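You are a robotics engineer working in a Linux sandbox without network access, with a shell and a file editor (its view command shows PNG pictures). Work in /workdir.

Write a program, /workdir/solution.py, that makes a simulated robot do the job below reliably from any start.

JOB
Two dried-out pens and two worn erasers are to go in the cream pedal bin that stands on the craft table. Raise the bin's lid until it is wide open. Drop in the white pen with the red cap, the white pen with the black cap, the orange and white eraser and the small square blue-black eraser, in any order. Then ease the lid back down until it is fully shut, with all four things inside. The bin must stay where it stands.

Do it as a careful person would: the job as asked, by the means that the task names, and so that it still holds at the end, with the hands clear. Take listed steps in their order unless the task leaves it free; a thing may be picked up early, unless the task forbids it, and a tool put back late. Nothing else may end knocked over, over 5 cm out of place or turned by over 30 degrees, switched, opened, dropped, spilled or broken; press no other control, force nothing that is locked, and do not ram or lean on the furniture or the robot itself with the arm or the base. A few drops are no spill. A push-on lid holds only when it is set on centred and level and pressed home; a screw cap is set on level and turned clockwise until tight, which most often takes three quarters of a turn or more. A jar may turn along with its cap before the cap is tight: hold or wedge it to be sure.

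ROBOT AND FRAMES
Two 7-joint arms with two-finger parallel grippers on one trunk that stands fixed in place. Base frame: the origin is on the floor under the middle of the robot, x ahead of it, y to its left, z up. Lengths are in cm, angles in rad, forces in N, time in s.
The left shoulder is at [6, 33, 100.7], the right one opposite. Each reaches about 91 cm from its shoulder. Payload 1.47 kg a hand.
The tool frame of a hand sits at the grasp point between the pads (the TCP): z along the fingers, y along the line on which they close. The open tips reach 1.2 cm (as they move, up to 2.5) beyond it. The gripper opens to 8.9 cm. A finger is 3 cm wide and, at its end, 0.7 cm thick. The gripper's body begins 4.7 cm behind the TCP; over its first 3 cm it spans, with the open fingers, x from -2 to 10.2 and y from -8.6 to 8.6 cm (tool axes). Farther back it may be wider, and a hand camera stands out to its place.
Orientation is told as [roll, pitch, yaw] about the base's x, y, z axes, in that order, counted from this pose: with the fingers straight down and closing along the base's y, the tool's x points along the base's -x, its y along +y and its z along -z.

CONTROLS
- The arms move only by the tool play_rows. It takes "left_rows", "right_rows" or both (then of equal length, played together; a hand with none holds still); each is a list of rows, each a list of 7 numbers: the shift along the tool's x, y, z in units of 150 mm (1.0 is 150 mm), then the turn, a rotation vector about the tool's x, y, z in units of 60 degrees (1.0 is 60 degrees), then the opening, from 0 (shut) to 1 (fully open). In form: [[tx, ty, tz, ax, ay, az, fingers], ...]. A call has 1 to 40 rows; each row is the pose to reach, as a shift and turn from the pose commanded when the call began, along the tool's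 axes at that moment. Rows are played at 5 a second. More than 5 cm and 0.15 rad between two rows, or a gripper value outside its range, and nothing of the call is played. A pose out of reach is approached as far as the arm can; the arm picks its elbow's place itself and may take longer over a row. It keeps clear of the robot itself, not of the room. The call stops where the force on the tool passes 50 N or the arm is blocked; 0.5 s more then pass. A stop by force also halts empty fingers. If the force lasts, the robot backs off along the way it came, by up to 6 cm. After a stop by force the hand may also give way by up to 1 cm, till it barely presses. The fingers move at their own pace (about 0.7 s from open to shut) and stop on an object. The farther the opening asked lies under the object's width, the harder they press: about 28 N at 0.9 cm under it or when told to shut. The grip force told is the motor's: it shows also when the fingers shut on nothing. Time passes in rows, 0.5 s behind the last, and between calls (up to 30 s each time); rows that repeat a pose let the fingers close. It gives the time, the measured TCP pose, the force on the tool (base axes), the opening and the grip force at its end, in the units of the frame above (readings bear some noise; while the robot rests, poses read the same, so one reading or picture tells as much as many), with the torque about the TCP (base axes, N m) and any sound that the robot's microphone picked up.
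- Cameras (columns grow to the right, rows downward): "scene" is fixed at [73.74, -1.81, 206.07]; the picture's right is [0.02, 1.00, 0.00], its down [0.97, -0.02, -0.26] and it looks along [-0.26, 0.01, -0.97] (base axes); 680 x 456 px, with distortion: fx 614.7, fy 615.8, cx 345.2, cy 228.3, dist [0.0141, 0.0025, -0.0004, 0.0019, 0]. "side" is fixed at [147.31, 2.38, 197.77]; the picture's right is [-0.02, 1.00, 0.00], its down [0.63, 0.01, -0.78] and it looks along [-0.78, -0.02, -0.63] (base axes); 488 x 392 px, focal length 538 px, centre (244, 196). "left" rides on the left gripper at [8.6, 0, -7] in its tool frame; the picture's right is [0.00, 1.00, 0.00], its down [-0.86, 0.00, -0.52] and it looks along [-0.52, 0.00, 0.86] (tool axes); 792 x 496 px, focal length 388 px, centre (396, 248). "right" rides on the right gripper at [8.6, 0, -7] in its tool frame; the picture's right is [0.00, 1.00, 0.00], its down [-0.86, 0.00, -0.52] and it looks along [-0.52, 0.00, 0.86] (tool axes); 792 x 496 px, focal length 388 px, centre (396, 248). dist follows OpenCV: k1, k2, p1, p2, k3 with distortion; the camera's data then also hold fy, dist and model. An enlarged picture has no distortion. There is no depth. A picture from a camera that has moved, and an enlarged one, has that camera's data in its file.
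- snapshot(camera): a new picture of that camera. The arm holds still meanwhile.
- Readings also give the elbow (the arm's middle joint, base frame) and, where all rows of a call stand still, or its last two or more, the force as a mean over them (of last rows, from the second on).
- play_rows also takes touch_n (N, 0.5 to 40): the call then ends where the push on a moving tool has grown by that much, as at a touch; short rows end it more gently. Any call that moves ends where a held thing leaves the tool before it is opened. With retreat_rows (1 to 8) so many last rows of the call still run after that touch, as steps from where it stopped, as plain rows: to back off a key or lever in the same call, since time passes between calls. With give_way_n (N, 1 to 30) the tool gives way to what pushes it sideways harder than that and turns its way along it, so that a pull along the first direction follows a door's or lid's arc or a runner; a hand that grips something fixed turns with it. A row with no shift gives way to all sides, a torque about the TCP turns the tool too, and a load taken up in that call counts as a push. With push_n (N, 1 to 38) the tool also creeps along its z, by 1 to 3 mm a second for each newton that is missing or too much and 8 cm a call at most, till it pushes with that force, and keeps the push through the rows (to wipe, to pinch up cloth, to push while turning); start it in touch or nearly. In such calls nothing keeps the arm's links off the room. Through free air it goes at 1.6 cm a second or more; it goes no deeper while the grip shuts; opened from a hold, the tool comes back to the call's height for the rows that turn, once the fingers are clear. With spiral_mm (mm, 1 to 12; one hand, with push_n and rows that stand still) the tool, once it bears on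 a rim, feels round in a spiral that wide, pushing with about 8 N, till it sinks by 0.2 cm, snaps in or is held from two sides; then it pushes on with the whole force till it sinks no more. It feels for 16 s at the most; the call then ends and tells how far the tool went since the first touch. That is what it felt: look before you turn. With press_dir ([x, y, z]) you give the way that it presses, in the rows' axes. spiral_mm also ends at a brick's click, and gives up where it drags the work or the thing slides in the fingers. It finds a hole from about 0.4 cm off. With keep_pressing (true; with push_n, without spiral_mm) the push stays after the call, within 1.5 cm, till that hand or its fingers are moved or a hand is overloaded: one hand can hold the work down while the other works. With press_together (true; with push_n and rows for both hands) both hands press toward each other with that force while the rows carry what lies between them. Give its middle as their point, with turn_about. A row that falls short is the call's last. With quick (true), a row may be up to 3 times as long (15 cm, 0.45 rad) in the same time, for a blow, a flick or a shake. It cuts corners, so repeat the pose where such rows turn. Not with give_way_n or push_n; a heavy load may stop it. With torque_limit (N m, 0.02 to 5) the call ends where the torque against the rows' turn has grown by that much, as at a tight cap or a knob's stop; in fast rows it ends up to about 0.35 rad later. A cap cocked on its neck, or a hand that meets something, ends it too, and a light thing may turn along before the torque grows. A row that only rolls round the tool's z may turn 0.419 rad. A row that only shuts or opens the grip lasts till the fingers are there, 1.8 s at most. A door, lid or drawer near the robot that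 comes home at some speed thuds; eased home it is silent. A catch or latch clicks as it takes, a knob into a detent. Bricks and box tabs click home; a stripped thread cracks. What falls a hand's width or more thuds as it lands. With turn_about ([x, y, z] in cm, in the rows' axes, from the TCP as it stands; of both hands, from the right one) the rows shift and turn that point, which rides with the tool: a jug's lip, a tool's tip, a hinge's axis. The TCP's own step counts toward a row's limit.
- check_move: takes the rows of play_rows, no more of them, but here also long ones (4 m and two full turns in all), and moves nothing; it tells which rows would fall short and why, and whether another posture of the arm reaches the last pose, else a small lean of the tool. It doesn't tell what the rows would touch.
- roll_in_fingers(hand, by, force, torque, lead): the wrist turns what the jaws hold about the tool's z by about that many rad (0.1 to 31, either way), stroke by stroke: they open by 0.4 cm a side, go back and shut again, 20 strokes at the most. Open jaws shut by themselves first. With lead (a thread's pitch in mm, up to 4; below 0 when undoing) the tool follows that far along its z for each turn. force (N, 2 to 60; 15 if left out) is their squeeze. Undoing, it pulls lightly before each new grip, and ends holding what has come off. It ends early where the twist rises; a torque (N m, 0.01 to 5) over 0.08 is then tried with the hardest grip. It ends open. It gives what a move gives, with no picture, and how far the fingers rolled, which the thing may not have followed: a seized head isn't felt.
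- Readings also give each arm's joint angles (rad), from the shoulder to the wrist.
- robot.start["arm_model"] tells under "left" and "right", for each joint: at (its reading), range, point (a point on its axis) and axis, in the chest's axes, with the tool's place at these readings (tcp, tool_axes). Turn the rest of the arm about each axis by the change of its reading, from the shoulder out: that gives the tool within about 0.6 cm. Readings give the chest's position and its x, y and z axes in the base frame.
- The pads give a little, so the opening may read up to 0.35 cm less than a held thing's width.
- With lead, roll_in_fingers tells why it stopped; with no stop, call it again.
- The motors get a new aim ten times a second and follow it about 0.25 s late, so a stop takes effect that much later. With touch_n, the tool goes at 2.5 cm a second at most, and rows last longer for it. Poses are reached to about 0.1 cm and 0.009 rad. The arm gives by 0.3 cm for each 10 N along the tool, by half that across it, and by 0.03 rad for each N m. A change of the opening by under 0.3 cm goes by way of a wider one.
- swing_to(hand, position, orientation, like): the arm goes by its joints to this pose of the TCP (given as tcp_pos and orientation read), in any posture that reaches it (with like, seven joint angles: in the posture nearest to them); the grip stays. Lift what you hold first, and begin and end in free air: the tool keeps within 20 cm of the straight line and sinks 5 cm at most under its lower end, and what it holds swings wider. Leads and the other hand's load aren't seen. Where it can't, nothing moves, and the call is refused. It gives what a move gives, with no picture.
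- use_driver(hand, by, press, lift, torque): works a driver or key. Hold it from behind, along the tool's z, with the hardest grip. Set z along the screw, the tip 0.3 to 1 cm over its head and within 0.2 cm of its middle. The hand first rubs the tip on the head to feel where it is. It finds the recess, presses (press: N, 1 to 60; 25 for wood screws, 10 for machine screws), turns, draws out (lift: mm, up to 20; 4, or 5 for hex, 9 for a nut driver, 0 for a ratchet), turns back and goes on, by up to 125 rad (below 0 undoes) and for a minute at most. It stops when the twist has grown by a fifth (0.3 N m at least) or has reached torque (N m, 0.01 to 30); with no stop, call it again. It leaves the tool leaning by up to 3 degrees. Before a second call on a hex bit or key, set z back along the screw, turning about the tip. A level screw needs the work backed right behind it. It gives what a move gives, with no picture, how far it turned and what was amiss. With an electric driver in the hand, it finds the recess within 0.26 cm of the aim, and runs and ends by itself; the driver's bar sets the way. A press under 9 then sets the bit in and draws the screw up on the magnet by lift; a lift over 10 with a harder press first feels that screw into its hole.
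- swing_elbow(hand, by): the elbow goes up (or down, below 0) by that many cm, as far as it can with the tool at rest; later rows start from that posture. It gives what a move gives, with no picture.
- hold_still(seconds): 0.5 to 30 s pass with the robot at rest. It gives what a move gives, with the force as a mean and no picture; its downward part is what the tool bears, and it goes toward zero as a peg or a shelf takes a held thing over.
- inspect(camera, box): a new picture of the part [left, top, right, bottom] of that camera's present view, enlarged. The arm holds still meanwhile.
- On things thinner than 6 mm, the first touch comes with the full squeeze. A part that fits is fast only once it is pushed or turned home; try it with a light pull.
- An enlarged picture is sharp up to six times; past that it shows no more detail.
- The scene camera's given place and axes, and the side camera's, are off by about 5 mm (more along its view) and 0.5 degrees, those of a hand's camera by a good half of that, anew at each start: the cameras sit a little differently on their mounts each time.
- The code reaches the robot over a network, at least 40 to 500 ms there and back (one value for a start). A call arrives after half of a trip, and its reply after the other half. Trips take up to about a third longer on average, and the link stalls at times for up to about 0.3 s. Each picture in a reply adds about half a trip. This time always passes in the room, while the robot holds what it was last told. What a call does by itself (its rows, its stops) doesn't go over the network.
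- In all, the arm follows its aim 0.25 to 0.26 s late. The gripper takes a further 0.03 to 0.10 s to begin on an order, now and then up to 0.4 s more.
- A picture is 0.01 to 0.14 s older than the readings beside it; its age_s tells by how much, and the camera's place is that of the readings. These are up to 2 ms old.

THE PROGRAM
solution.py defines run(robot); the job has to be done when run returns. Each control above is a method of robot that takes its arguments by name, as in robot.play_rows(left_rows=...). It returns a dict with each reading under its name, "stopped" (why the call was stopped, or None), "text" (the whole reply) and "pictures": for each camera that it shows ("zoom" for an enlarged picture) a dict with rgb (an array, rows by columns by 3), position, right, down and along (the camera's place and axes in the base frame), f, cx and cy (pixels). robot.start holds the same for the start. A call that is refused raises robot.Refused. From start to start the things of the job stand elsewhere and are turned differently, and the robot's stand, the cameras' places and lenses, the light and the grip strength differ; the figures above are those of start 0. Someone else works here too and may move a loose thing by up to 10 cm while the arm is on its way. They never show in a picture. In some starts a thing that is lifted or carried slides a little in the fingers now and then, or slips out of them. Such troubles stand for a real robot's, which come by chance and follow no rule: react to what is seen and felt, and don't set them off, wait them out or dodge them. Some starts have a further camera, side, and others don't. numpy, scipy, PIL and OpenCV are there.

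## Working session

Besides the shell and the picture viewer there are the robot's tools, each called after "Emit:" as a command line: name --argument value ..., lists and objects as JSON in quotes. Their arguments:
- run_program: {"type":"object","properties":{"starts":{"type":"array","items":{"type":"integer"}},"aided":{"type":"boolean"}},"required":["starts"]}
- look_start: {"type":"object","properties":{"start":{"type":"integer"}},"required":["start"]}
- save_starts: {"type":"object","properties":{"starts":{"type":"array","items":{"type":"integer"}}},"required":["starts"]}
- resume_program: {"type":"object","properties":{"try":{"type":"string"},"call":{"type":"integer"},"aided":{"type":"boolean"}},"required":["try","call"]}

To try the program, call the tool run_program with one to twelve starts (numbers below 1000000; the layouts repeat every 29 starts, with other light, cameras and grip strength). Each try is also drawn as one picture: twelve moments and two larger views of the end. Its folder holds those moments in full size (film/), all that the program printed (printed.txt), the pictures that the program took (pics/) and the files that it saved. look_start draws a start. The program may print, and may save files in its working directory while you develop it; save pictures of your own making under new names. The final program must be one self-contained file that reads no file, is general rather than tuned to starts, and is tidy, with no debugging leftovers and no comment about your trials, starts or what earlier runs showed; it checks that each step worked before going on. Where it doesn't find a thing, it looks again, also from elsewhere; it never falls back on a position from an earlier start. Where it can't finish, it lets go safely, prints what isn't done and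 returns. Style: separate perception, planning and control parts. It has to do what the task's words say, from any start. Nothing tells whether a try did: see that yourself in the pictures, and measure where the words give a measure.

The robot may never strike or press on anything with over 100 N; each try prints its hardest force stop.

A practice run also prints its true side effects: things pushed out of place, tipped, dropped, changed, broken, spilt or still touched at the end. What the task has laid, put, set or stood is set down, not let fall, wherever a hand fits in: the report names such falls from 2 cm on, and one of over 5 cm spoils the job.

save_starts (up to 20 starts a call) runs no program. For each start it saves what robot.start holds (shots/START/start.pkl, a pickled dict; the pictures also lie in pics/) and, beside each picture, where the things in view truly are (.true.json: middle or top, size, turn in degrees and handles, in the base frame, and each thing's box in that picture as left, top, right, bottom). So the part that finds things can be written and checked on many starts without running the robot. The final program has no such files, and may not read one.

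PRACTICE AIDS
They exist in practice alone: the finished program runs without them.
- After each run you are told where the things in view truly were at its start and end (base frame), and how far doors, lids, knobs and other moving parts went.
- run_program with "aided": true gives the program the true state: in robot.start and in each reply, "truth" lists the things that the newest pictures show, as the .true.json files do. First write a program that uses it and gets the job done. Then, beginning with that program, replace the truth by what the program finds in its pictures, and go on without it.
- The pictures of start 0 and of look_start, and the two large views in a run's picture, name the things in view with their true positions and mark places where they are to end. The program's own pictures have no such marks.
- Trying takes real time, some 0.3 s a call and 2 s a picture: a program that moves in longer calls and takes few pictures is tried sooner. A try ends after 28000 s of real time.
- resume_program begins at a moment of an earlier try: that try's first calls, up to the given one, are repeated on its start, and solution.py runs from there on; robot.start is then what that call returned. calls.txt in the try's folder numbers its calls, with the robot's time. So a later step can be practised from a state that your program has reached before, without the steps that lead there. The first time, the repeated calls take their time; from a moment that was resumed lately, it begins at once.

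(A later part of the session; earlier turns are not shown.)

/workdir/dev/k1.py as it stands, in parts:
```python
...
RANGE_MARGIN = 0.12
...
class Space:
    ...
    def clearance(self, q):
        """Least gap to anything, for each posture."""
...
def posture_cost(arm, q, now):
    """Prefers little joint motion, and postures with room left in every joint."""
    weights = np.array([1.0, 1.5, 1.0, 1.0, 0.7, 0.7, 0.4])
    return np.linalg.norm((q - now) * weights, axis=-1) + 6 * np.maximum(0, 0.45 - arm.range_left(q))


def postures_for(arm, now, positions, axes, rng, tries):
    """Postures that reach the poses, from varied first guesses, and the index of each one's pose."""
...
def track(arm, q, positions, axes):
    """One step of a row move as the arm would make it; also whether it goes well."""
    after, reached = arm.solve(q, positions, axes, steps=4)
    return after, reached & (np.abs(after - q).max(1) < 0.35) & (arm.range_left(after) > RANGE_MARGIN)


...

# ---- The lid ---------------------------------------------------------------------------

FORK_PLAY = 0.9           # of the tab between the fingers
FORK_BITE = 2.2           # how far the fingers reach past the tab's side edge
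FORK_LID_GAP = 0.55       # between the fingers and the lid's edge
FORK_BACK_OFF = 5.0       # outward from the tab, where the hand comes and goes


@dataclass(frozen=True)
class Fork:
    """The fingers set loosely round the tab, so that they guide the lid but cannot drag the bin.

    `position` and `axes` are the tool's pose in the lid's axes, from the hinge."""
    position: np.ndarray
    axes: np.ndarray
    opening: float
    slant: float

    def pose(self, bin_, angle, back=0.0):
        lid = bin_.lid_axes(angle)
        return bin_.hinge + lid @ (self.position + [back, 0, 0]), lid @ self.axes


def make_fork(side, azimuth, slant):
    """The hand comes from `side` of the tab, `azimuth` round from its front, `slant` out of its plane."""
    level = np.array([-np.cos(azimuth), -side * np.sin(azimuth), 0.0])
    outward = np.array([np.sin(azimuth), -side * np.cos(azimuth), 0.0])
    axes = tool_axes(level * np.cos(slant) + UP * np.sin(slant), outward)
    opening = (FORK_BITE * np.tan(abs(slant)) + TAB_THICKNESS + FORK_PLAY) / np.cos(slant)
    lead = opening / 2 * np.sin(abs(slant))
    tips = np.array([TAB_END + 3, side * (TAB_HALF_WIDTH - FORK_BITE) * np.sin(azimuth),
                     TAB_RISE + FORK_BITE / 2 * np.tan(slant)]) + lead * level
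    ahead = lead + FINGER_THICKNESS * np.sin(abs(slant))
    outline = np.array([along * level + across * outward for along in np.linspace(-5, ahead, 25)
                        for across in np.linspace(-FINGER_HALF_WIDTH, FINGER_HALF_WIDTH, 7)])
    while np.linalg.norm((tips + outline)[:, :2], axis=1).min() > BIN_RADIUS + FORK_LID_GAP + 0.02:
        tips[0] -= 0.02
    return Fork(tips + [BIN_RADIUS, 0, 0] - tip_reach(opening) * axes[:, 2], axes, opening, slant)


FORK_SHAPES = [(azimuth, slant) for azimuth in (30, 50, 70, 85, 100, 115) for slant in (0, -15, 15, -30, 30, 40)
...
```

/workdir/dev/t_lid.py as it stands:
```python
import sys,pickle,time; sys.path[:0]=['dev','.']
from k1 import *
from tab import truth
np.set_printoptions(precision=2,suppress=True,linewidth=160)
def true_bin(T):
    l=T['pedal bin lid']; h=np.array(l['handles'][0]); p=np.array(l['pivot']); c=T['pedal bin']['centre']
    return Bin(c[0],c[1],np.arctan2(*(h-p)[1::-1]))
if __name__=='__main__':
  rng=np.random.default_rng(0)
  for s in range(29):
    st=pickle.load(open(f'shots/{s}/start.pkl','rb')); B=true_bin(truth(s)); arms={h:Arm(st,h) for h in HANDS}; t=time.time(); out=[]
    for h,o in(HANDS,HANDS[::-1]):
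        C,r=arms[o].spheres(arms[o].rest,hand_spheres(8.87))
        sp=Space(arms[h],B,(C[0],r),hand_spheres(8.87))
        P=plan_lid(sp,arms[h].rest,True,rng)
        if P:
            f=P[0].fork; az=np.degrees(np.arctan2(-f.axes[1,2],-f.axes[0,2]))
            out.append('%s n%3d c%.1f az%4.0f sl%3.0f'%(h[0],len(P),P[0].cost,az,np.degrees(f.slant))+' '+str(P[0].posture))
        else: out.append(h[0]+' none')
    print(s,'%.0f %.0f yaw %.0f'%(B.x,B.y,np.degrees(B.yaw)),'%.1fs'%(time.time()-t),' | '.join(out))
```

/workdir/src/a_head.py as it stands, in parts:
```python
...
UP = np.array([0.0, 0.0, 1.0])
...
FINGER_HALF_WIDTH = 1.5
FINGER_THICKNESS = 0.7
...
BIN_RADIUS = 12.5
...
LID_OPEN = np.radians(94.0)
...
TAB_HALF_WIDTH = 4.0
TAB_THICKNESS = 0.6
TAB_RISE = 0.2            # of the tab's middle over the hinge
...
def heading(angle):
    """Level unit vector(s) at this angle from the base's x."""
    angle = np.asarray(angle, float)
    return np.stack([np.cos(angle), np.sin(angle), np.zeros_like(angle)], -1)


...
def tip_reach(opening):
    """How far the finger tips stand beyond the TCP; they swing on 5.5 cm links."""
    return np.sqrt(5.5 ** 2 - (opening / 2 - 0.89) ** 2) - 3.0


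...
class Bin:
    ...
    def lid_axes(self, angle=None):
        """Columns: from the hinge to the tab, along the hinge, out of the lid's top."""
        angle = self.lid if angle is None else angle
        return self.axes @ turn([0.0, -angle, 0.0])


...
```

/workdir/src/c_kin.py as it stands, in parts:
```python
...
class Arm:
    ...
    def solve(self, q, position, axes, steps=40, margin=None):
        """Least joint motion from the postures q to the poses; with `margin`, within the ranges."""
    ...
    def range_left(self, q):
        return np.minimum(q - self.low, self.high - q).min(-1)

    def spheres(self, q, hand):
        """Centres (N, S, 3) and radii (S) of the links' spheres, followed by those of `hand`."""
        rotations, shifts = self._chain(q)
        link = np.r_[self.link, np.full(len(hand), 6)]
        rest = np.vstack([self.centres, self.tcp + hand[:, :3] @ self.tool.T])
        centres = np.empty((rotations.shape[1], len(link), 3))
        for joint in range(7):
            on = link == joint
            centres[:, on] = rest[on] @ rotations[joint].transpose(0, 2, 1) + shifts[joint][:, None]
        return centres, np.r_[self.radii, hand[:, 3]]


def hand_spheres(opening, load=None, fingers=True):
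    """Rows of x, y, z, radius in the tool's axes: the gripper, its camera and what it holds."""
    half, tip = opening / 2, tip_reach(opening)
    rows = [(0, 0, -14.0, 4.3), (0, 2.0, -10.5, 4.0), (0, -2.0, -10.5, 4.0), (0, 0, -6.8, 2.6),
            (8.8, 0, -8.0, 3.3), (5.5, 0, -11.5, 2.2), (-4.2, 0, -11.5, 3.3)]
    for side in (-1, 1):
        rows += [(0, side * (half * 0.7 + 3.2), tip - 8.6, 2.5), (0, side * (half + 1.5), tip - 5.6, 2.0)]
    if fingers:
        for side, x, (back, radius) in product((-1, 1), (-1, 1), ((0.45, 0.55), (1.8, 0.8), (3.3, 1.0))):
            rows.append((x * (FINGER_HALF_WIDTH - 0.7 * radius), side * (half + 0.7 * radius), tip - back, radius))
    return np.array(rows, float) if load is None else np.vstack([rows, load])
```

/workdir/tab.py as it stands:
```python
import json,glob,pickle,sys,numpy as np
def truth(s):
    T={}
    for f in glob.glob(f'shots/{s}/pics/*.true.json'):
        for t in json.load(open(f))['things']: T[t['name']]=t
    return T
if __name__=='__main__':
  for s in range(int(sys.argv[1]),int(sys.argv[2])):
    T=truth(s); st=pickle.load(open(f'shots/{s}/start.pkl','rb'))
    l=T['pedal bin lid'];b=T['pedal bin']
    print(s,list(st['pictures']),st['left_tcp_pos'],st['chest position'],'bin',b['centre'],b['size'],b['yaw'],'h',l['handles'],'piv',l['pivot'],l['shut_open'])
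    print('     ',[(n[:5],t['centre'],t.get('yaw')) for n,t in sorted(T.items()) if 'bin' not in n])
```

View /workdir/view/a.png

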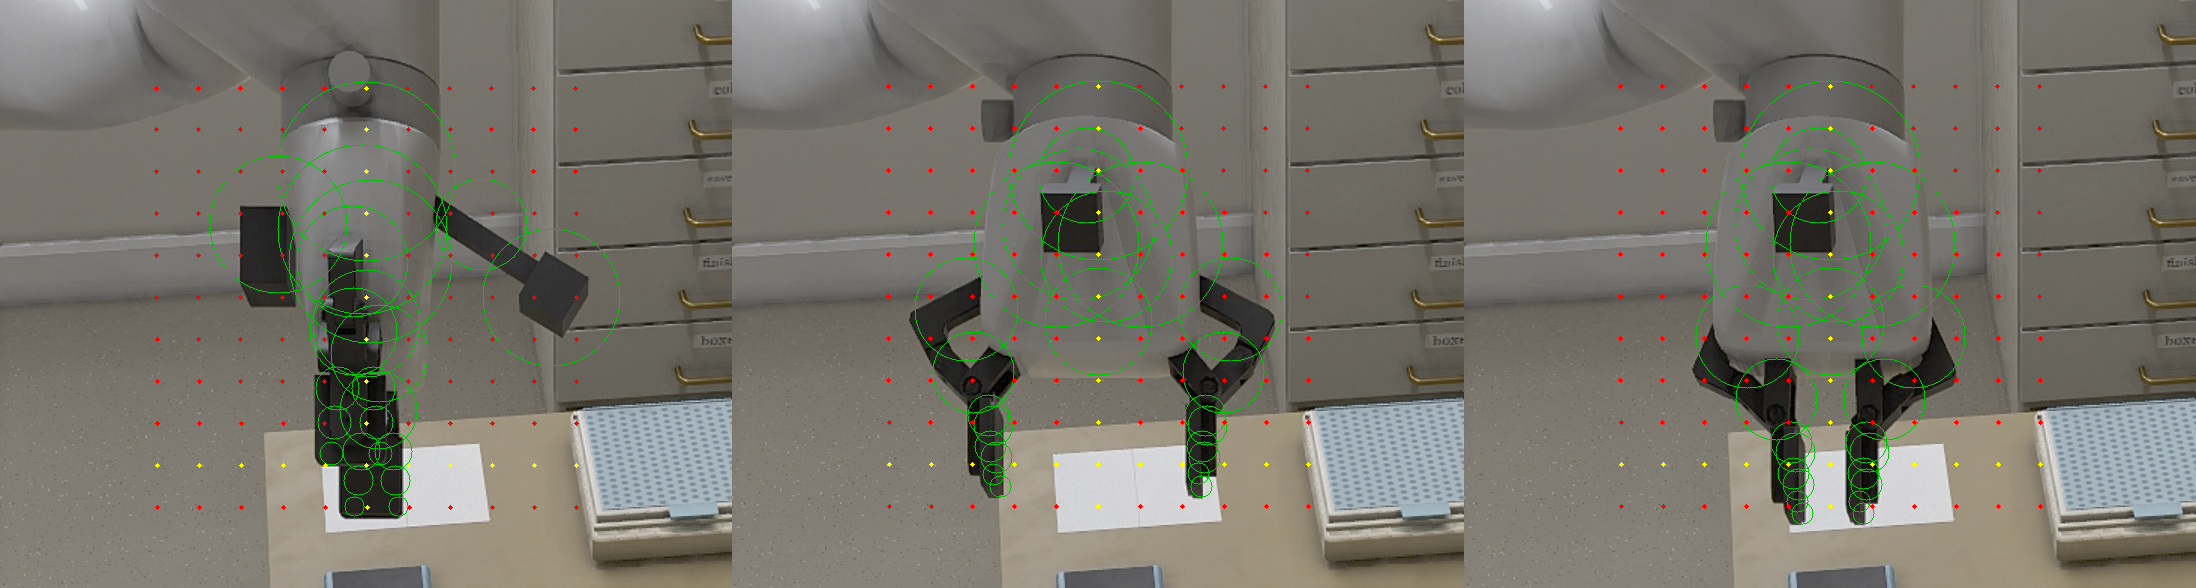

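```bash
cd /workdir; python3 - <<'E'
s=open('/workdir/src/c_kin.py').read()
a=s.index("    rows = [(0, 0, -14.0, 4.3)"); b=s.index("    if fingers:")
s=s[:a]+"""    rows = [(0, 0, -14.0, 4.2), (8.9, 0, -7.8, 2.4), (5.5, 0, -10.8, 1.7), (-4.2, 0, -9.2, 1.9), (-4.2, 0, -11.2, 1.9)]
    for side in (-1, 1):
        rows += [(0, side * 1.8, -10.5, 3.6), (0, side * 2.0, -7.0, 2.8), (0, side * 3.8, -17.0, 2.0),
                 (0, side * (half * 0.7 + 3.4), tip - 8.0, 2.3), (0, side * (half + 1.3), tip - 5.3, 1.8)]
"""+s[b:]
open('/workdir/src/c_kin.py','w').write(s)
s=open('/workdir/src/d_plan.py').read()
s=s[:s.index("# ---- The lid")]+'''# ---- The lid ---------------------------------------------------------------------------
# The fingers are set loosely round the tab, as a fork: they guide the lid but cannot drag the
# bin. A fork's shape is (azimuth, slant): how far round from the tab's front the hand comes,
# with the side as its sign, and how far it points out of the lid's plane.

FORK_PLAY = 0.9           # of the tab between the fingers
FORK_BITE = 2.2           # how far the fingers reach past the tab's side edge
FORK_LID_GAP = 0.55       # between the fingers and the lid's edge
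FORK_BACK_OFF = 5.0       # outward from the tab, where the hand comes and goes
FORK_SHAPES = np.radians(
    [(30, 0), (50, 0), (70, -15), (70, 0), (70, 15)]
    + list(product((85, 97, 107, 115), (-30, -15, 0, 15, 30, 40))))


def fork_opening(slant):
    return (FORK_BITE * np.tan(np.abs(slant)) + TAB_THICKNESS + FORK_PLAY) / np.cos(slant)


def fork_poses(bin_, shapes, angle, back=0.0):
    """Tool poses of forks (N, 2) round the tab at this angle of the lid, or `back` outward of it."""
    azimuth, slant = np.atleast_2d(shapes).T
    side, opening = np.sign(azimuth)[:, None], fork_opening(slant)
    level = -heading(azimuth)
    outward = side * heading(azimuth - np.pi / 2)
    z = level * np.cos(slant)[:, None] + UP * np.sin(slant)[:, None]
    lead = (opening / 2 * np.sin(np.abs(slant)))[:, None]
    tips = lead * level + np.column_stack([0 * slant, (TAB_HALF_WIDTH - FORK_BITE) * np.sin(azimuth),
                                           TAB_RISE + FORK_BITE / 2 * np.tan(slant)])
    ahead = lead + FINGER_THICKNESS * np.sin(np.abs(slant))[:, None]
    inner_edge = ((tips + ahead * level - FINGER_HALF_WIDTH * outward)[:, None]
                  - np.linspace(0, 8, 17)[:, None] * level[:, None])
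    clear = np.sqrt((BIN_RADIUS + FORK_LID_GAP) ** 2 - inner_edge[..., 1] ** 2)
    tips[:, 0] += (clear - inner_edge[..., 0]).max(1) + BIN_RADIUS + back
    lid = bin_.lid_axes(angle)
    positions = bin_.hinge + (tips - tip_reach(opening)[:, None] * z) @ lid.T
    return positions, lid @ np.stack([outward, np.cross(z, outward), z], -1)


@dataclass(frozen=True)
class LidPlan:
    cost: float
    hand: str
    shut_shape: np.ndarray
    open_shape: np.ndarray
    posture: np.ndarray   # beside the tab, before the fingers go round it

    def shape(self, angle):
        return self.shut_shape + np.clip(angle / LID_OPEN, 0, 1) * (self.open_shape - self.shut_shape)

    def pose(self, bin_, angle, back=0.0):
        positions, axes = fork_poses(bin_, self.shape(angle), angle, back)
        return positions[0], axes[0]

    def opening(self, angle):
        return float(fork_opening(self.shape(angle)[1]))


def plan_lid(space, now, raising, rng, effort=1):
    """Ways for this arm to guide the lid through its whole arc, the best first."""
    arm, bin_ = space.arm, space.bin
    stations = ([(LID_OPEN, back) for back in (FORK_BACK_OFF, FORK_BACK_OFF / 2)]
                + [(angle, 0.0) for angle in np.linspace(LID_OPEN, 0, 21)]
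                + [(0.0, back) for back in (FORK_BACK_OFF / 2, FORK_BACK_OFF)])
    shapes = np.vstack([FORK_SHAPES, FORK_SHAPES * [-1, 1]])
    q, index = postures_for(arm, now, *fork_poses(bin_, shapes, *stations[0]), rng, tries=30 * effort)
    if not len(q):
        return []
    draws = rng.integers(len(q), size=2500 * effort)
    q, open_shapes = q[draws], shapes[index[draws]]
    shut_shapes = FORK_SHAPES[rng.integers(len(FORK_SHAPES), size=len(q))]
    shut_shapes[:, 0] *= np.sign(open_shapes[:, 0])
    shut_shapes[::4] = open_shapes[::4]
    at_top, worst = q, np.full((len(q), 3), np.inf)
    hand = hand_spheres(3.0, fingers=False)
    for angle, back in stations:
        shapes = shut_shapes + angle / LID_OPEN * (open_shapes - shut_shapes)
        q, good = track(arm, q, *fork_poses(bin_, shapes, angle, back))
        gap = replace(space, bin=replace(bin_, lid=angle), hand=hand).clearance(q)
        worst = np.minimum(worst, np.column_stack([gap, arm.range_left(q), arm.agility(q)]))
        good &= (worst[:, 0] > 0.4) & (worst[:, 2] > 0.025)
        if not good.any():
            return []
        q, at_top, worst, shut_shapes, open_shapes = (a[good] for a in (q, at_top, worst, shut_shapes, open_shapes))
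    first = q if raising else at_top
    cost = (0.3 * posture_cost(arm, first, now) + 5 * shut_shapes[:, 1] ** 2 + 4 * open_shapes[:, 1] ** 2
            + np.abs(open_shapes - shut_shapes).sum(1) + np.maximum(0, [1.2, 0.4, 0.08] - worst) @ [3, 8, 40])
    return [LidPlan(cost[i], arm.hand, shut_shapes[i], open_shapes[i], first[i]) for i in np.argsort(cost)]
'''
open('/workdir/src/d_plan.py','w').write(s)
s=open('/workdir/src/c_kin.py').read()
s=s.replace('''    def spheres(self, q, hand):''','''    def agility(self, q):
        """Zero where the arm is stretched or otherwise cannot move the tool every way."""
        jacobian = self.jacobian(q)[2]
        return np.sqrt(np.abs(np.linalg.eigvalsh(jacobian @ jacobian.transpose(0, 2, 1))[:, 0]))

    def spheres(self, q, hand):''')
open('/workdir/src/c_kin.py','w').write(s)
s=open('/workdir/dev/t_lid.py').read()
a=s.index("            f=P[0].fork"); b=s.index("        else: out")
s=s[:a]+"            out.append('%s n%3d c%.1f'%(h[0],len(P),P[0].cost)+' %s %s '%(np.degrees(P[0].shut_shape),np.degrees(P[0].open_shape))+str(P[0].posture.round(1)))\n"+s[b:]
open('/workdir/dev/t_lid.py','w').write(s)
E
cat src/a_head.py src/c_kin.py src/d_plan.py > dev/k1.py; OMP_NUM_THREADS=1 python3 dev/t_lid.py | tr -s ' '
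```

```text
0 59 -1 yaw 13 3.3s l n269 c0.7 [97. 0.] [97. 0.] [ 2.4 -1.4 -1.5 1.5 0. 0.4 0.2] | r none
1 59 -11 yaw -3 2.9s l none | r n 82 c0.8 [-97. 0.] [-97. 0.] [ 2.5 -1.2 -1.8 1.1 0.4 1. -0. ]
2 58 1 yaw -2 3.0s l n 79 c1.8 [97. 0.] [97. 0.] [ 2.7 -1.3 -1.7 1. 0.3 0.9 0. ] | r n120 c0.9 [-97. 0.] [-97. 0.] [ 2.7 -1.4 -1.5 1.1 0. 0.8 0.1]
3 54 5 yaw -175 2.4s l n 60 c3.2 [-85. -30.] [-97. 15.] [ 1.3 -1.1 -0.7 2.7 0.2 0.5 -2.4] | r n 67 c4.3 [ 85. -15.] [97. 30.] [ 1.9 -1.5 -1.2 2.7 -0.8 0.4 -2. ]
4 51 -0 yaw -90 2.9s l n406 c0.7 [-97. 0.] [-97. 0.] [ 1.4 0.3 -0.2 1.8 -1.8 1.1 0.6] | r n 67 c2.0 [-30. 0.] [-97. 0.] [ 1.4 -1.5 -1.3 2.7 -0.2 0.1 0.5]
5 53 -11 yaw -173 1.9s l n 69 c2.9 [-85. 0.] [-97. 15.] [ 2.3 -0.6 -1.5 2.7 -0.7 -0.8 -1.8] | r n 12 c4.6 [ 70. -15.] [97. 15.] [ 1. -1.5 -0.9 2.9 0.1 0.7 -2.6]
6 51 -5 yaw -81 2.9s l n111 c0.8 [-97. 0.] [-97. 0.] [ 1.4 0.6 -0.3 1.4 -1.6 1.2 0.5] | r n223 c1.5 [-30. 0.] [-85. 0.] [ 1.3 -1.1 -1.3 2.4 0.7 0.6 -0.3]
7 56 -1 yaw -3 2.9s l n102 c1.1 [97. 0.] [97. 0.] [ 0.5 1. -0.7 1. 2.2 1.7 -0.2] | r n250 c0.8 [-97. 0.] [-97. 0.] [ 2.5 -1.3 -1.6 1.3 0.3 0.7 0. ]
8 57 -6 yaw 13 2.5s l n299 c0.7 [85. 0.] [85. 0.] [ 2.6 -1.3 -1.6 1.3 0.2 0.7 0.1] | r none
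9 52 -12 yaw -91 2.4s l none | r n204 c1.3 [-30. 0.] [-70. 0.] [-0.1 -0.3 -0.5 2.4 1.5 1.5 -0.6]
10 50 -10 yaw 105 1.8s l none | r n485 c0.6 [70. 0.] [70. 0.] [ 1.5 0. -0.2 2.2 -1.7 1.4 0.6]
11 56 -14 yaw -81 2.3s l none | r n310 c0.8 [-70. 0.] [-70. 0.] [ 1.3 -1.4 -1.2 2.7 0.5 -0.3 -0. ]
12 54 -2 yaw -102 2.5s l n454 c0.7 [-85. 0.] [-85. 0.] [ 1.5 0.3 -0.4 1.8 -1.8 1.1 0.6] | r n 40 c2.4 [-30. 0.] [-85. 15.] [ 1.3 -0.7 -1.5 2.7 -1.3 -0.8 1.8]
13 50 -1 yaw 97 2.5s l n 29 c3.0 [30. 0.] [85. 0.] [ 1.3 -0.5 -1.5 2.7 -1.4 -1. 1.9] | r n436 c0.7 [85. 0.] [85. 0.] [ 1.4 0.3 -0.2 1.9 -1.7 1.3 0.6]
14 59 -6 yaw 5 2.5s l n109 c1.1 [97. 0.] [97. 0.] [ 0.6 1. -0.8 1.1 2.2 1.5 -0.2] | r none
15 59 2 yaw -7 2.5s l none | r n237 c0.8 [-97. 0.] [-97. 0.] [ 2.6 -1.3 -1.7 1.2 0.3 0.6 0. ]
16 65 -5 yaw 180 0.7s l none | r none
17 60 -30 yaw 180 0.8s l none | r n 1 c7.2 [ 85. -30.] [107. 30.] [ 1.3 -1.6 -1. 2.2 -0.4 1.4 -2.5]
18 48 -1 yaw -98 2.4s l n450 c0.7 [-97. 0.] [-97. 0.] [ 1.5 0.2 -0.2 2. -1.9 1.1 0.7] | r n 42 c3.4 [-30. 0.] [-85. 15.] [ 1.1 -0.7 -1.4 2.7 -1.5 -0.7 1.9]
19 58 7 yaw 88 2.3s l n130 c1.3 [85. 0.] [85. 0.] [ 0.1 -0.1 -0. 2.8 -0. -1.1 1.6] | r n 37 c0.8 [97. 0.] [97. 0.] [ 1.2 0.7 -0.2 1.3 -1.7 1. 0.5]
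20 62 10 yaw 15 2.2s l n186 c0.6 [97. 0.] [97. 0.] [ 2.4 -1.4 -1.5 1.3 -0. 0.7 0.2] | r none
21 53 6 yaw 97 2.8s l n 50 c1.7 [30. 0.] [85. 0.] [ 1.1 -1.3 -1. 2.7 0.9 0.2 -0.3] | r n316 c0.7 [97. 0.] [97. 0.] [ 1.3 0.4 -0.2 1.8 -1.9 1. 0.6]
22 44 5 yaw 88 2.7s l n 72 c2.8 [30. 0.] [85. 15.] [ 0.8 -1.2 -1. 2.8 0.9 0.6 -0.3] | r none
23 53 -1 yaw -92 3.0s l n356 c0.8 [-97. 0.] [-97. 0.] [ 1.4 0.3 -0.3 1.8 -1.8 1. 0.6] | r n 88 c2.3 [-50. 0.] [-85. 0.] [ 0.2 -0.1 -0.5 2.7 -1. -1.2 2. ]
24 46 6 yaw 109 2.6s l n 5 c5.5 [ 85. -30.] [97. 0.] [ 0.5 -1.2 0.1 2.8 -0.8 0.9 2.8] | r n207 c0.7 [85. 0.] [85. 0.] [ 1.5 0.2 -0.1 1.9 -1.8 1.2 0.6]
25 57 -12 yaw -87 2.7s l n 3 c4.0 [-97. 15.] [-107. 15.] [ 1.2 0.9 -0.1 1.1 -2. 1.2 0.6] | r n257 c1.0 [-70. 0.] [-70. 0.] [ 0.6 -0. -1. 2.6 -0.9 -1.2 1.9]
26 67 -1 yaw 3 2.5s l none | r none
27 59 3 yaw -93 2.8s l n385 c0.8 [-85. 0.] [-85. 0.] [ 1.4 0.4 -0.4 1.7 -1.7 1.1 0.6] | r n 46 c2.6 [-50. 0.] [-85. 15.] [-0.6 -0.5 0.7 2.6 2.4 1. -0.7]
28 63 5 yaw -14 2.8s l none | r n132 c0.9 [-97. 0.] [-97. 0.] [ 0.2 0.8 -0.1 1.1 1.8 1.1 -0.4]
```

```bash
cd /workdir; python3 - <<'E'
s=open('/workdir/src/d_plan.py').read()
s=s.replace("FORK_BACK_OFF = 5.0       # outward from the tab, where the hand comes and goes","FORK_BACK_OFF = 7.0       # from the tab, where the hand comes and goes")
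s=s.replace("or `back` outward of it.","or drawn `back` from it.")
s=s.replace(".max(1) + BIN_RADIUS + back\n",".max(1) + BIN_RADIUS + 0.2 * back\n")
s=s.replace("(tips - tip_reach(opening)[:, None] * z)","(tips - (tip_reach(opening)[:, None] + back) * z)")
open('/workdir/src/d_plan.py','w').write(s)
E
cat src/a_head.py src/c_kin.py src/d_plan.py > dev/k1.py; sed -i 's/for s in range(29):/for s in (map(int,sys.argv[1:]) if sys.argv[1:] else range(29)):/' dev/t_lid.py; OMP_NUM_THREADS=1 python3 dev/t_lid.py 0 1 3 5 9 16 17 20 22 26 28| tr -s ' '
```

```text
0 59 -1 yaw 13 2.9s l n312 c0.6 [85. 0.] [85. 0.] [ 2.3 -1.2 -1.6 1.4 0.4 0.8 -0. ] | r none
1 59 -11 yaw -3 2.5s l n 60 c1.1 [97. 0.] [97. 0.] [ 0.5 0.9 -0.6 1.1 2. 1.6 -0.3] | r n142 c0.7 [-97. 0.] [-97. 0.] [ 2.2 -1.2 -1.7 1.3 0.4 1. -0.1]
3 54 5 yaw -175 2.1s l n 14 c2.9 [-85. -30.] [-85. 15.] [ 1.6 -1.5 -0.9 2.5 -0.6 0.9 -2. ] | r n 39 c2.7 [ 85. -15.] [97. 15.] [ 1.7 -1.6 -1.1 2.6 -0.6 0.6 -2.2]
5 53 -11 yaw -173 1.9s l n147 c2.3 [-97. 0.] [-97. 0.] [ 2. -1.5 -1.4 2.7 -0.5 0. -2.5] | r none
9 52 -12 yaw -91 2.3s l none | r n117 c1.6 [-30. 0.] [-85. 0.] [ 0.9 -1.3 -1.2 2.6 0.5 0.7 -0.1]
16 65 -5 yaw 180 1.2s l none | r n 36 c6.3 [ 85. -15.] [97. 30.] [ 1.6 -1.3 -1.2 2.3 -0.1 0.7 -2.7]
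17 60 -30 yaw 180 0.9s l none | r n 2 c7.1 [-97. -15.] [-107. 30.] [-1.6 -1.7 1.1 1.5 0.3 1.9 2.7]
20 62 10 yaw 15 2.2s l n210 c0.6 [97. 0.] [97. 0.] [ 2.1 -1.3 -1.6 1.6 0.3 0.7 0. ] | r none
22 44 5 yaw 88 1.9s l n 52 c4.1 [ 85. -30.] [97. 15.] [ 0.8 -1.3 -0.1 2.8 -0.8 0.8 2.4] | r none
26 67 -1 yaw 3 2.2s l n 5 c6.2 [97. 0.] [97. 0.] [ 0.3 1.5 -1.9 0.7 -2.9 1.8 0.2] | r none
28 63 5 yaw -14 2.4s l none | r n307 c0.7 [-97. 0.] [-97. 0.] [ 2.4 -1.2 -1.6 1.6 0.5 0.4 -0.1]
```

```bash
cd /workdir; python3 - <<'E'
s=open('/workdir/src/d_plan.py').read()
a=s.index("FORK_SHAPES = "); b=s.index("def fork_opening")
s=s[:a]+'''LID_STATIONS = ([(LID_OPEN, FORK_BACK_OFF), (LID_OPEN, FORK_BACK_OFF / 2)]
                + [(angle, 0.0) for angle in np.linspace(LID_OPEN, 0, 19)]
                + [(0.0, FORK_BACK_OFF / 2), (0.0, FORK_BACK_OFF)])
NO_WAY = 100.0


def usable_shapes(shapes, side):
    """The nearest shapes from this side in which both fingers have a good hold of the tab."""
    azimuth = np.clip(shapes[:, 0] * side, np.radians(25), np.radians(118))
    most = np.interp(azimuth, np.radians([50, 70, 85]), np.radians([0, 15, 42]))
    return np.column_stack([azimuth * side, np.clip(shapes[:, 1], -most, most)])


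'''+s[b:]
s=s[:s.index("def plan_lid")]+'''def rate_lid_ways(space, now, raising, at_top, shut_shapes, open_shapes):
    """Follows each way down the arc. Gives its cost and the posture that it begins in."""
    arm, hand = space.arm, hand_spheres(3.0, fingers=False)
    q, alive = at_top.copy(), np.arange(len(at_top))
    cost, worst = np.zeros(len(q)), np.full((len(q), 3), np.inf)
    for passed, (angle, back) in enumerate(LID_STATIONS):
        shapes = shut_shapes[alive] + angle / LID_OPEN * (open_shapes[alive] - shut_shapes[alive])
        here, good = track(arm, q[alive], *fork_poses(space.bin, shapes, angle, back))
        gap = replace(space, bin=replace(space.bin, lid=angle), hand=hand).clearance(here)
        q[alive] = here
        worst[alive] = np.minimum(worst[alive], np.column_stack([gap, arm.range_left(here), arm.agility(here)]))
        good &= (worst[alive, 0] > 0.4) & (worst[alive, 2] > 0.025)
        cost[alive[~good]] = NO_WAY + 3 * (len(LID_STATIONS) - passed)
        alive = alive[good]
        if not len(alive):
            break
    first = q if raising else at_top
    cost += (0.3 * posture_cost(arm, first, now) + 5 * shut_shapes[:, 1] ** 2 + 4 * open_shapes[:, 1] ** 2
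             + np.abs(open_shapes - shut_shapes).sum(1) + np.maximum(0, [1.3, 0.4, 0.07] - worst) @ [4, 10, 60])
    return cost, first


def plan_lid(space, now, raising, rng):
    """Ways for this arm to guide the lid through its whole arc, the best first.

    Random ways are rated, and the best ones are varied and rated again for a few rounds."""
    arm, plans = space.arm, []

    def random_shapes(side):
        return usable_shapes(rng.normal([1.55, 0.0], [0.45, 0.4], (len(side), 2))
                             * np.column_stack([side, np.ones(len(side))]), side)

    shapes = random_shapes(np.repeat([-1, 1], 200))
    q, index = postures_for(arm, now, *fork_poses(space.bin, shapes, *LID_STATIONS[0]), rng, tries=5)
    if not len(q):
        return []
    draws = rng.integers(len(q), size=1200)
    q, open_shapes = q[draws], shapes[index[draws]]
    shut_shapes = random_shapes(np.sign(open_shapes[:, 0]))
    for _ in range(7):
        cost, first = rate_lid_ways(space, now, raising, q, shut_shapes, open_shapes)
        order = np.argsort(cost)[:40]
        plans += [LidPlan(cost[i], arm.hand, shut_shapes[i], open_shapes[i], first[i])
                  for i in order if cost[i] < NO_WAY]
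        if cost.min() < 1.5:
            break
        parents = np.repeat(order, 8)
        spread = np.tile(np.linspace(0, 1, 8), len(order))[:, None]
        side = np.sign(open_shapes[parents, 0])
        shut_shapes = usable_shapes(shut_shapes[parents] + 0.25 * spread * rng.normal(size=(len(side), 2)), side)
        open_shapes = usable_shapes(open_shapes[parents] + 0.12 * spread * rng.normal(size=(len(side), 2)), side)
        q, _ = arm.solve(q[parents] + 0.35 * spread * rng.normal(size=(len(side), 7)),
                         *fork_poses(space.bin, open_shapes, *LID_STATIONS[0]), steps=15, margin=RANGE_MARGIN + 0.1)
    return sorted(plans, key=lambda plan: plan.cost)
'''
open('/workdir/src/d_plan.py','w').write(s)
s=open('/workdir/dev/t_lid.py').read()
s=s.replace("+str(P[0].posture.round(1)))","+str(margins(sp,P[0])))").replace("np.degrees(P[0].shut_shape),np.degrees(P[0].open_shape)","np.degrees(P[0].shut_shape).round(),np.degrees(P[0].open_shape).round()")
s=s.replace("if __name__","""def margins(sp,p):
    q=p.posture[None]; w=[]
    for a,b in LID_STATIONS[::-1]:
        q,g=track(sp.arm,q,*p.pose(sp.bin,a,b)); w.append([replace(sp,bin=replace(sp.bin,lid=a),hand=hand_spheres(3,fingers=False)).clearance(q)[0],sp.arm.range_left(q)[0],sp.arm.agility(q)[0]*10,g[0]])
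    return np.min(w,0)
if __name__""")
open('/workdir/dev/t_lid.py','w').write(s)
E
cat src/a_head.py src/c_kin.py src/d_plan.py > dev/k1.py; OMP_NUM_THREADS=1 python3 dev/t_lid.py 0 1 3 3 5 5 9 16 16 16 17 17 17 20 22 22 26 26 26 28| tr -s ' '
```

```text
0 59 -1 yaw 13 3.0s l n 40 c0.7 [78. 2.] [75. 2.] [2.09 0.52 0.95 1. ] | r n192 c5.1 [-99. 5.] [-98. 3.] [0.69 0.77 0.46 1. ]
1 59 -11 yaw -3 1.8s l n 91 c1.3 [96. -2.] [90. 2.] [1.35 0.98 0.76 1. ] | r n 40 c1.2 [-92. -10.] [-87. -5.] [1.75 0.53 0.76 1. ]
3 54 5 yaw -175 3.4s l n 98 c1.5 [-92. -15.] [-88. 9.] [1.63 0.42 0.79 1. ] | r n280 c2.3 [ 90. -11.] [96. 24.] [1.3 0.39 0.88 1. ]
3 54 5 yaw -175 3.6s l n109 c1.2 [-91. -13.] [-96. 3.] [1.35 0.4 0.83 1. ] | r n280 c2.2 [84. -6.] [96. 23.] [1.3 0.39 0.87 1. ]
5 53 -11 yaw -173 4.7s l n280 c1.7 [-95. 1.] [-95. 13.] [1.36 0.34 0.9 1. ] | r n258 c2.0 [ 91. -20.] [93. 15.] [1.63 0.47 0.71 1. ]
5 53 -11 yaw -173 4.9s l n280 c1.7 [-96. -2.] [-97. 10.] [1.32 0.33 0.96 1. ] | r n246 c1.9 [ 89. -17.] [96. 13.] [1.37 0.4 0.72 1. ]
9 52 -12 yaw -91 3.4s l none | r n120 c1.4 [-36. 0.] [-57. 3.] [2.12 0.53 0.66 1. ]
16 65 -5 yaw 180 3.0s l none | r n253 c6.7 [77. -7.] [98. 32.] [0.97 0.25 0.54 1. ]
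16 65 -5 yaw 180 2.7s l none | r n276 c6.6 [ 95. -14.] [98. 31.] [1.03 0.24 0.52 1. ]
16 65 -5 yaw 180 2.5s l none | r n240 c6.7 [ 91. -11.] [100. 33.] [0.87 0.26 0.58 1. ]
17 60 -30 yaw 180 2.1s l none | r n230 c4.1 [ 69. -15.] [97. 28.] [1.15 0.38 0.65 1. ]
17 60 -30 yaw 180 2.0s l none | r n208 c4.3 [ 72. -18.] [95. 31.] [1.09 0.45 0.71 1. ]
17 60 -30 yaw 180 2.3s l none | r n228 c4.1 [ 71. -18.] [97. 30.] [1.12 0.41 0.72 1. ]
20 62 10 yaw 15 2.7s l n 40 c0.8 [84. -4.] [81. -5.] [2.07 0.63 0.82 1. ] | r none
22 44 5 yaw 88 4.1s l n252 c2.4 [25. 0.] [86. 17.] [1.76 0.41 1.22 1. ] | r none
22 44 5 yaw 88 4.0s l n267 c3.6 [ 79. -30.] [94. -3.] [1.29 0.34 1.54 1. ] | r none
26 67 -1 yaw 3 4.3s l n196 c5.0 [99. -1.] [95. 4.] [0.77 0.71 0.28 1. ] | r none
26 67 -1 yaw 3 4.2s l n183 c4.7 [98. 2.] [98. 5.] [0.99 0.67 0.35 1. ] | r none
26 67 -1 yaw 3 4.3s l n158 c4.6 [98. -1.] [98. 0.] [0.98 0.71 0.37 1. ] | r none
28 63 5 yaw -14 2.9s l none | r n 40 c1.0 [-96. 0.] [-88. -5.] [1.31 0.44 0.99 1. ]
```

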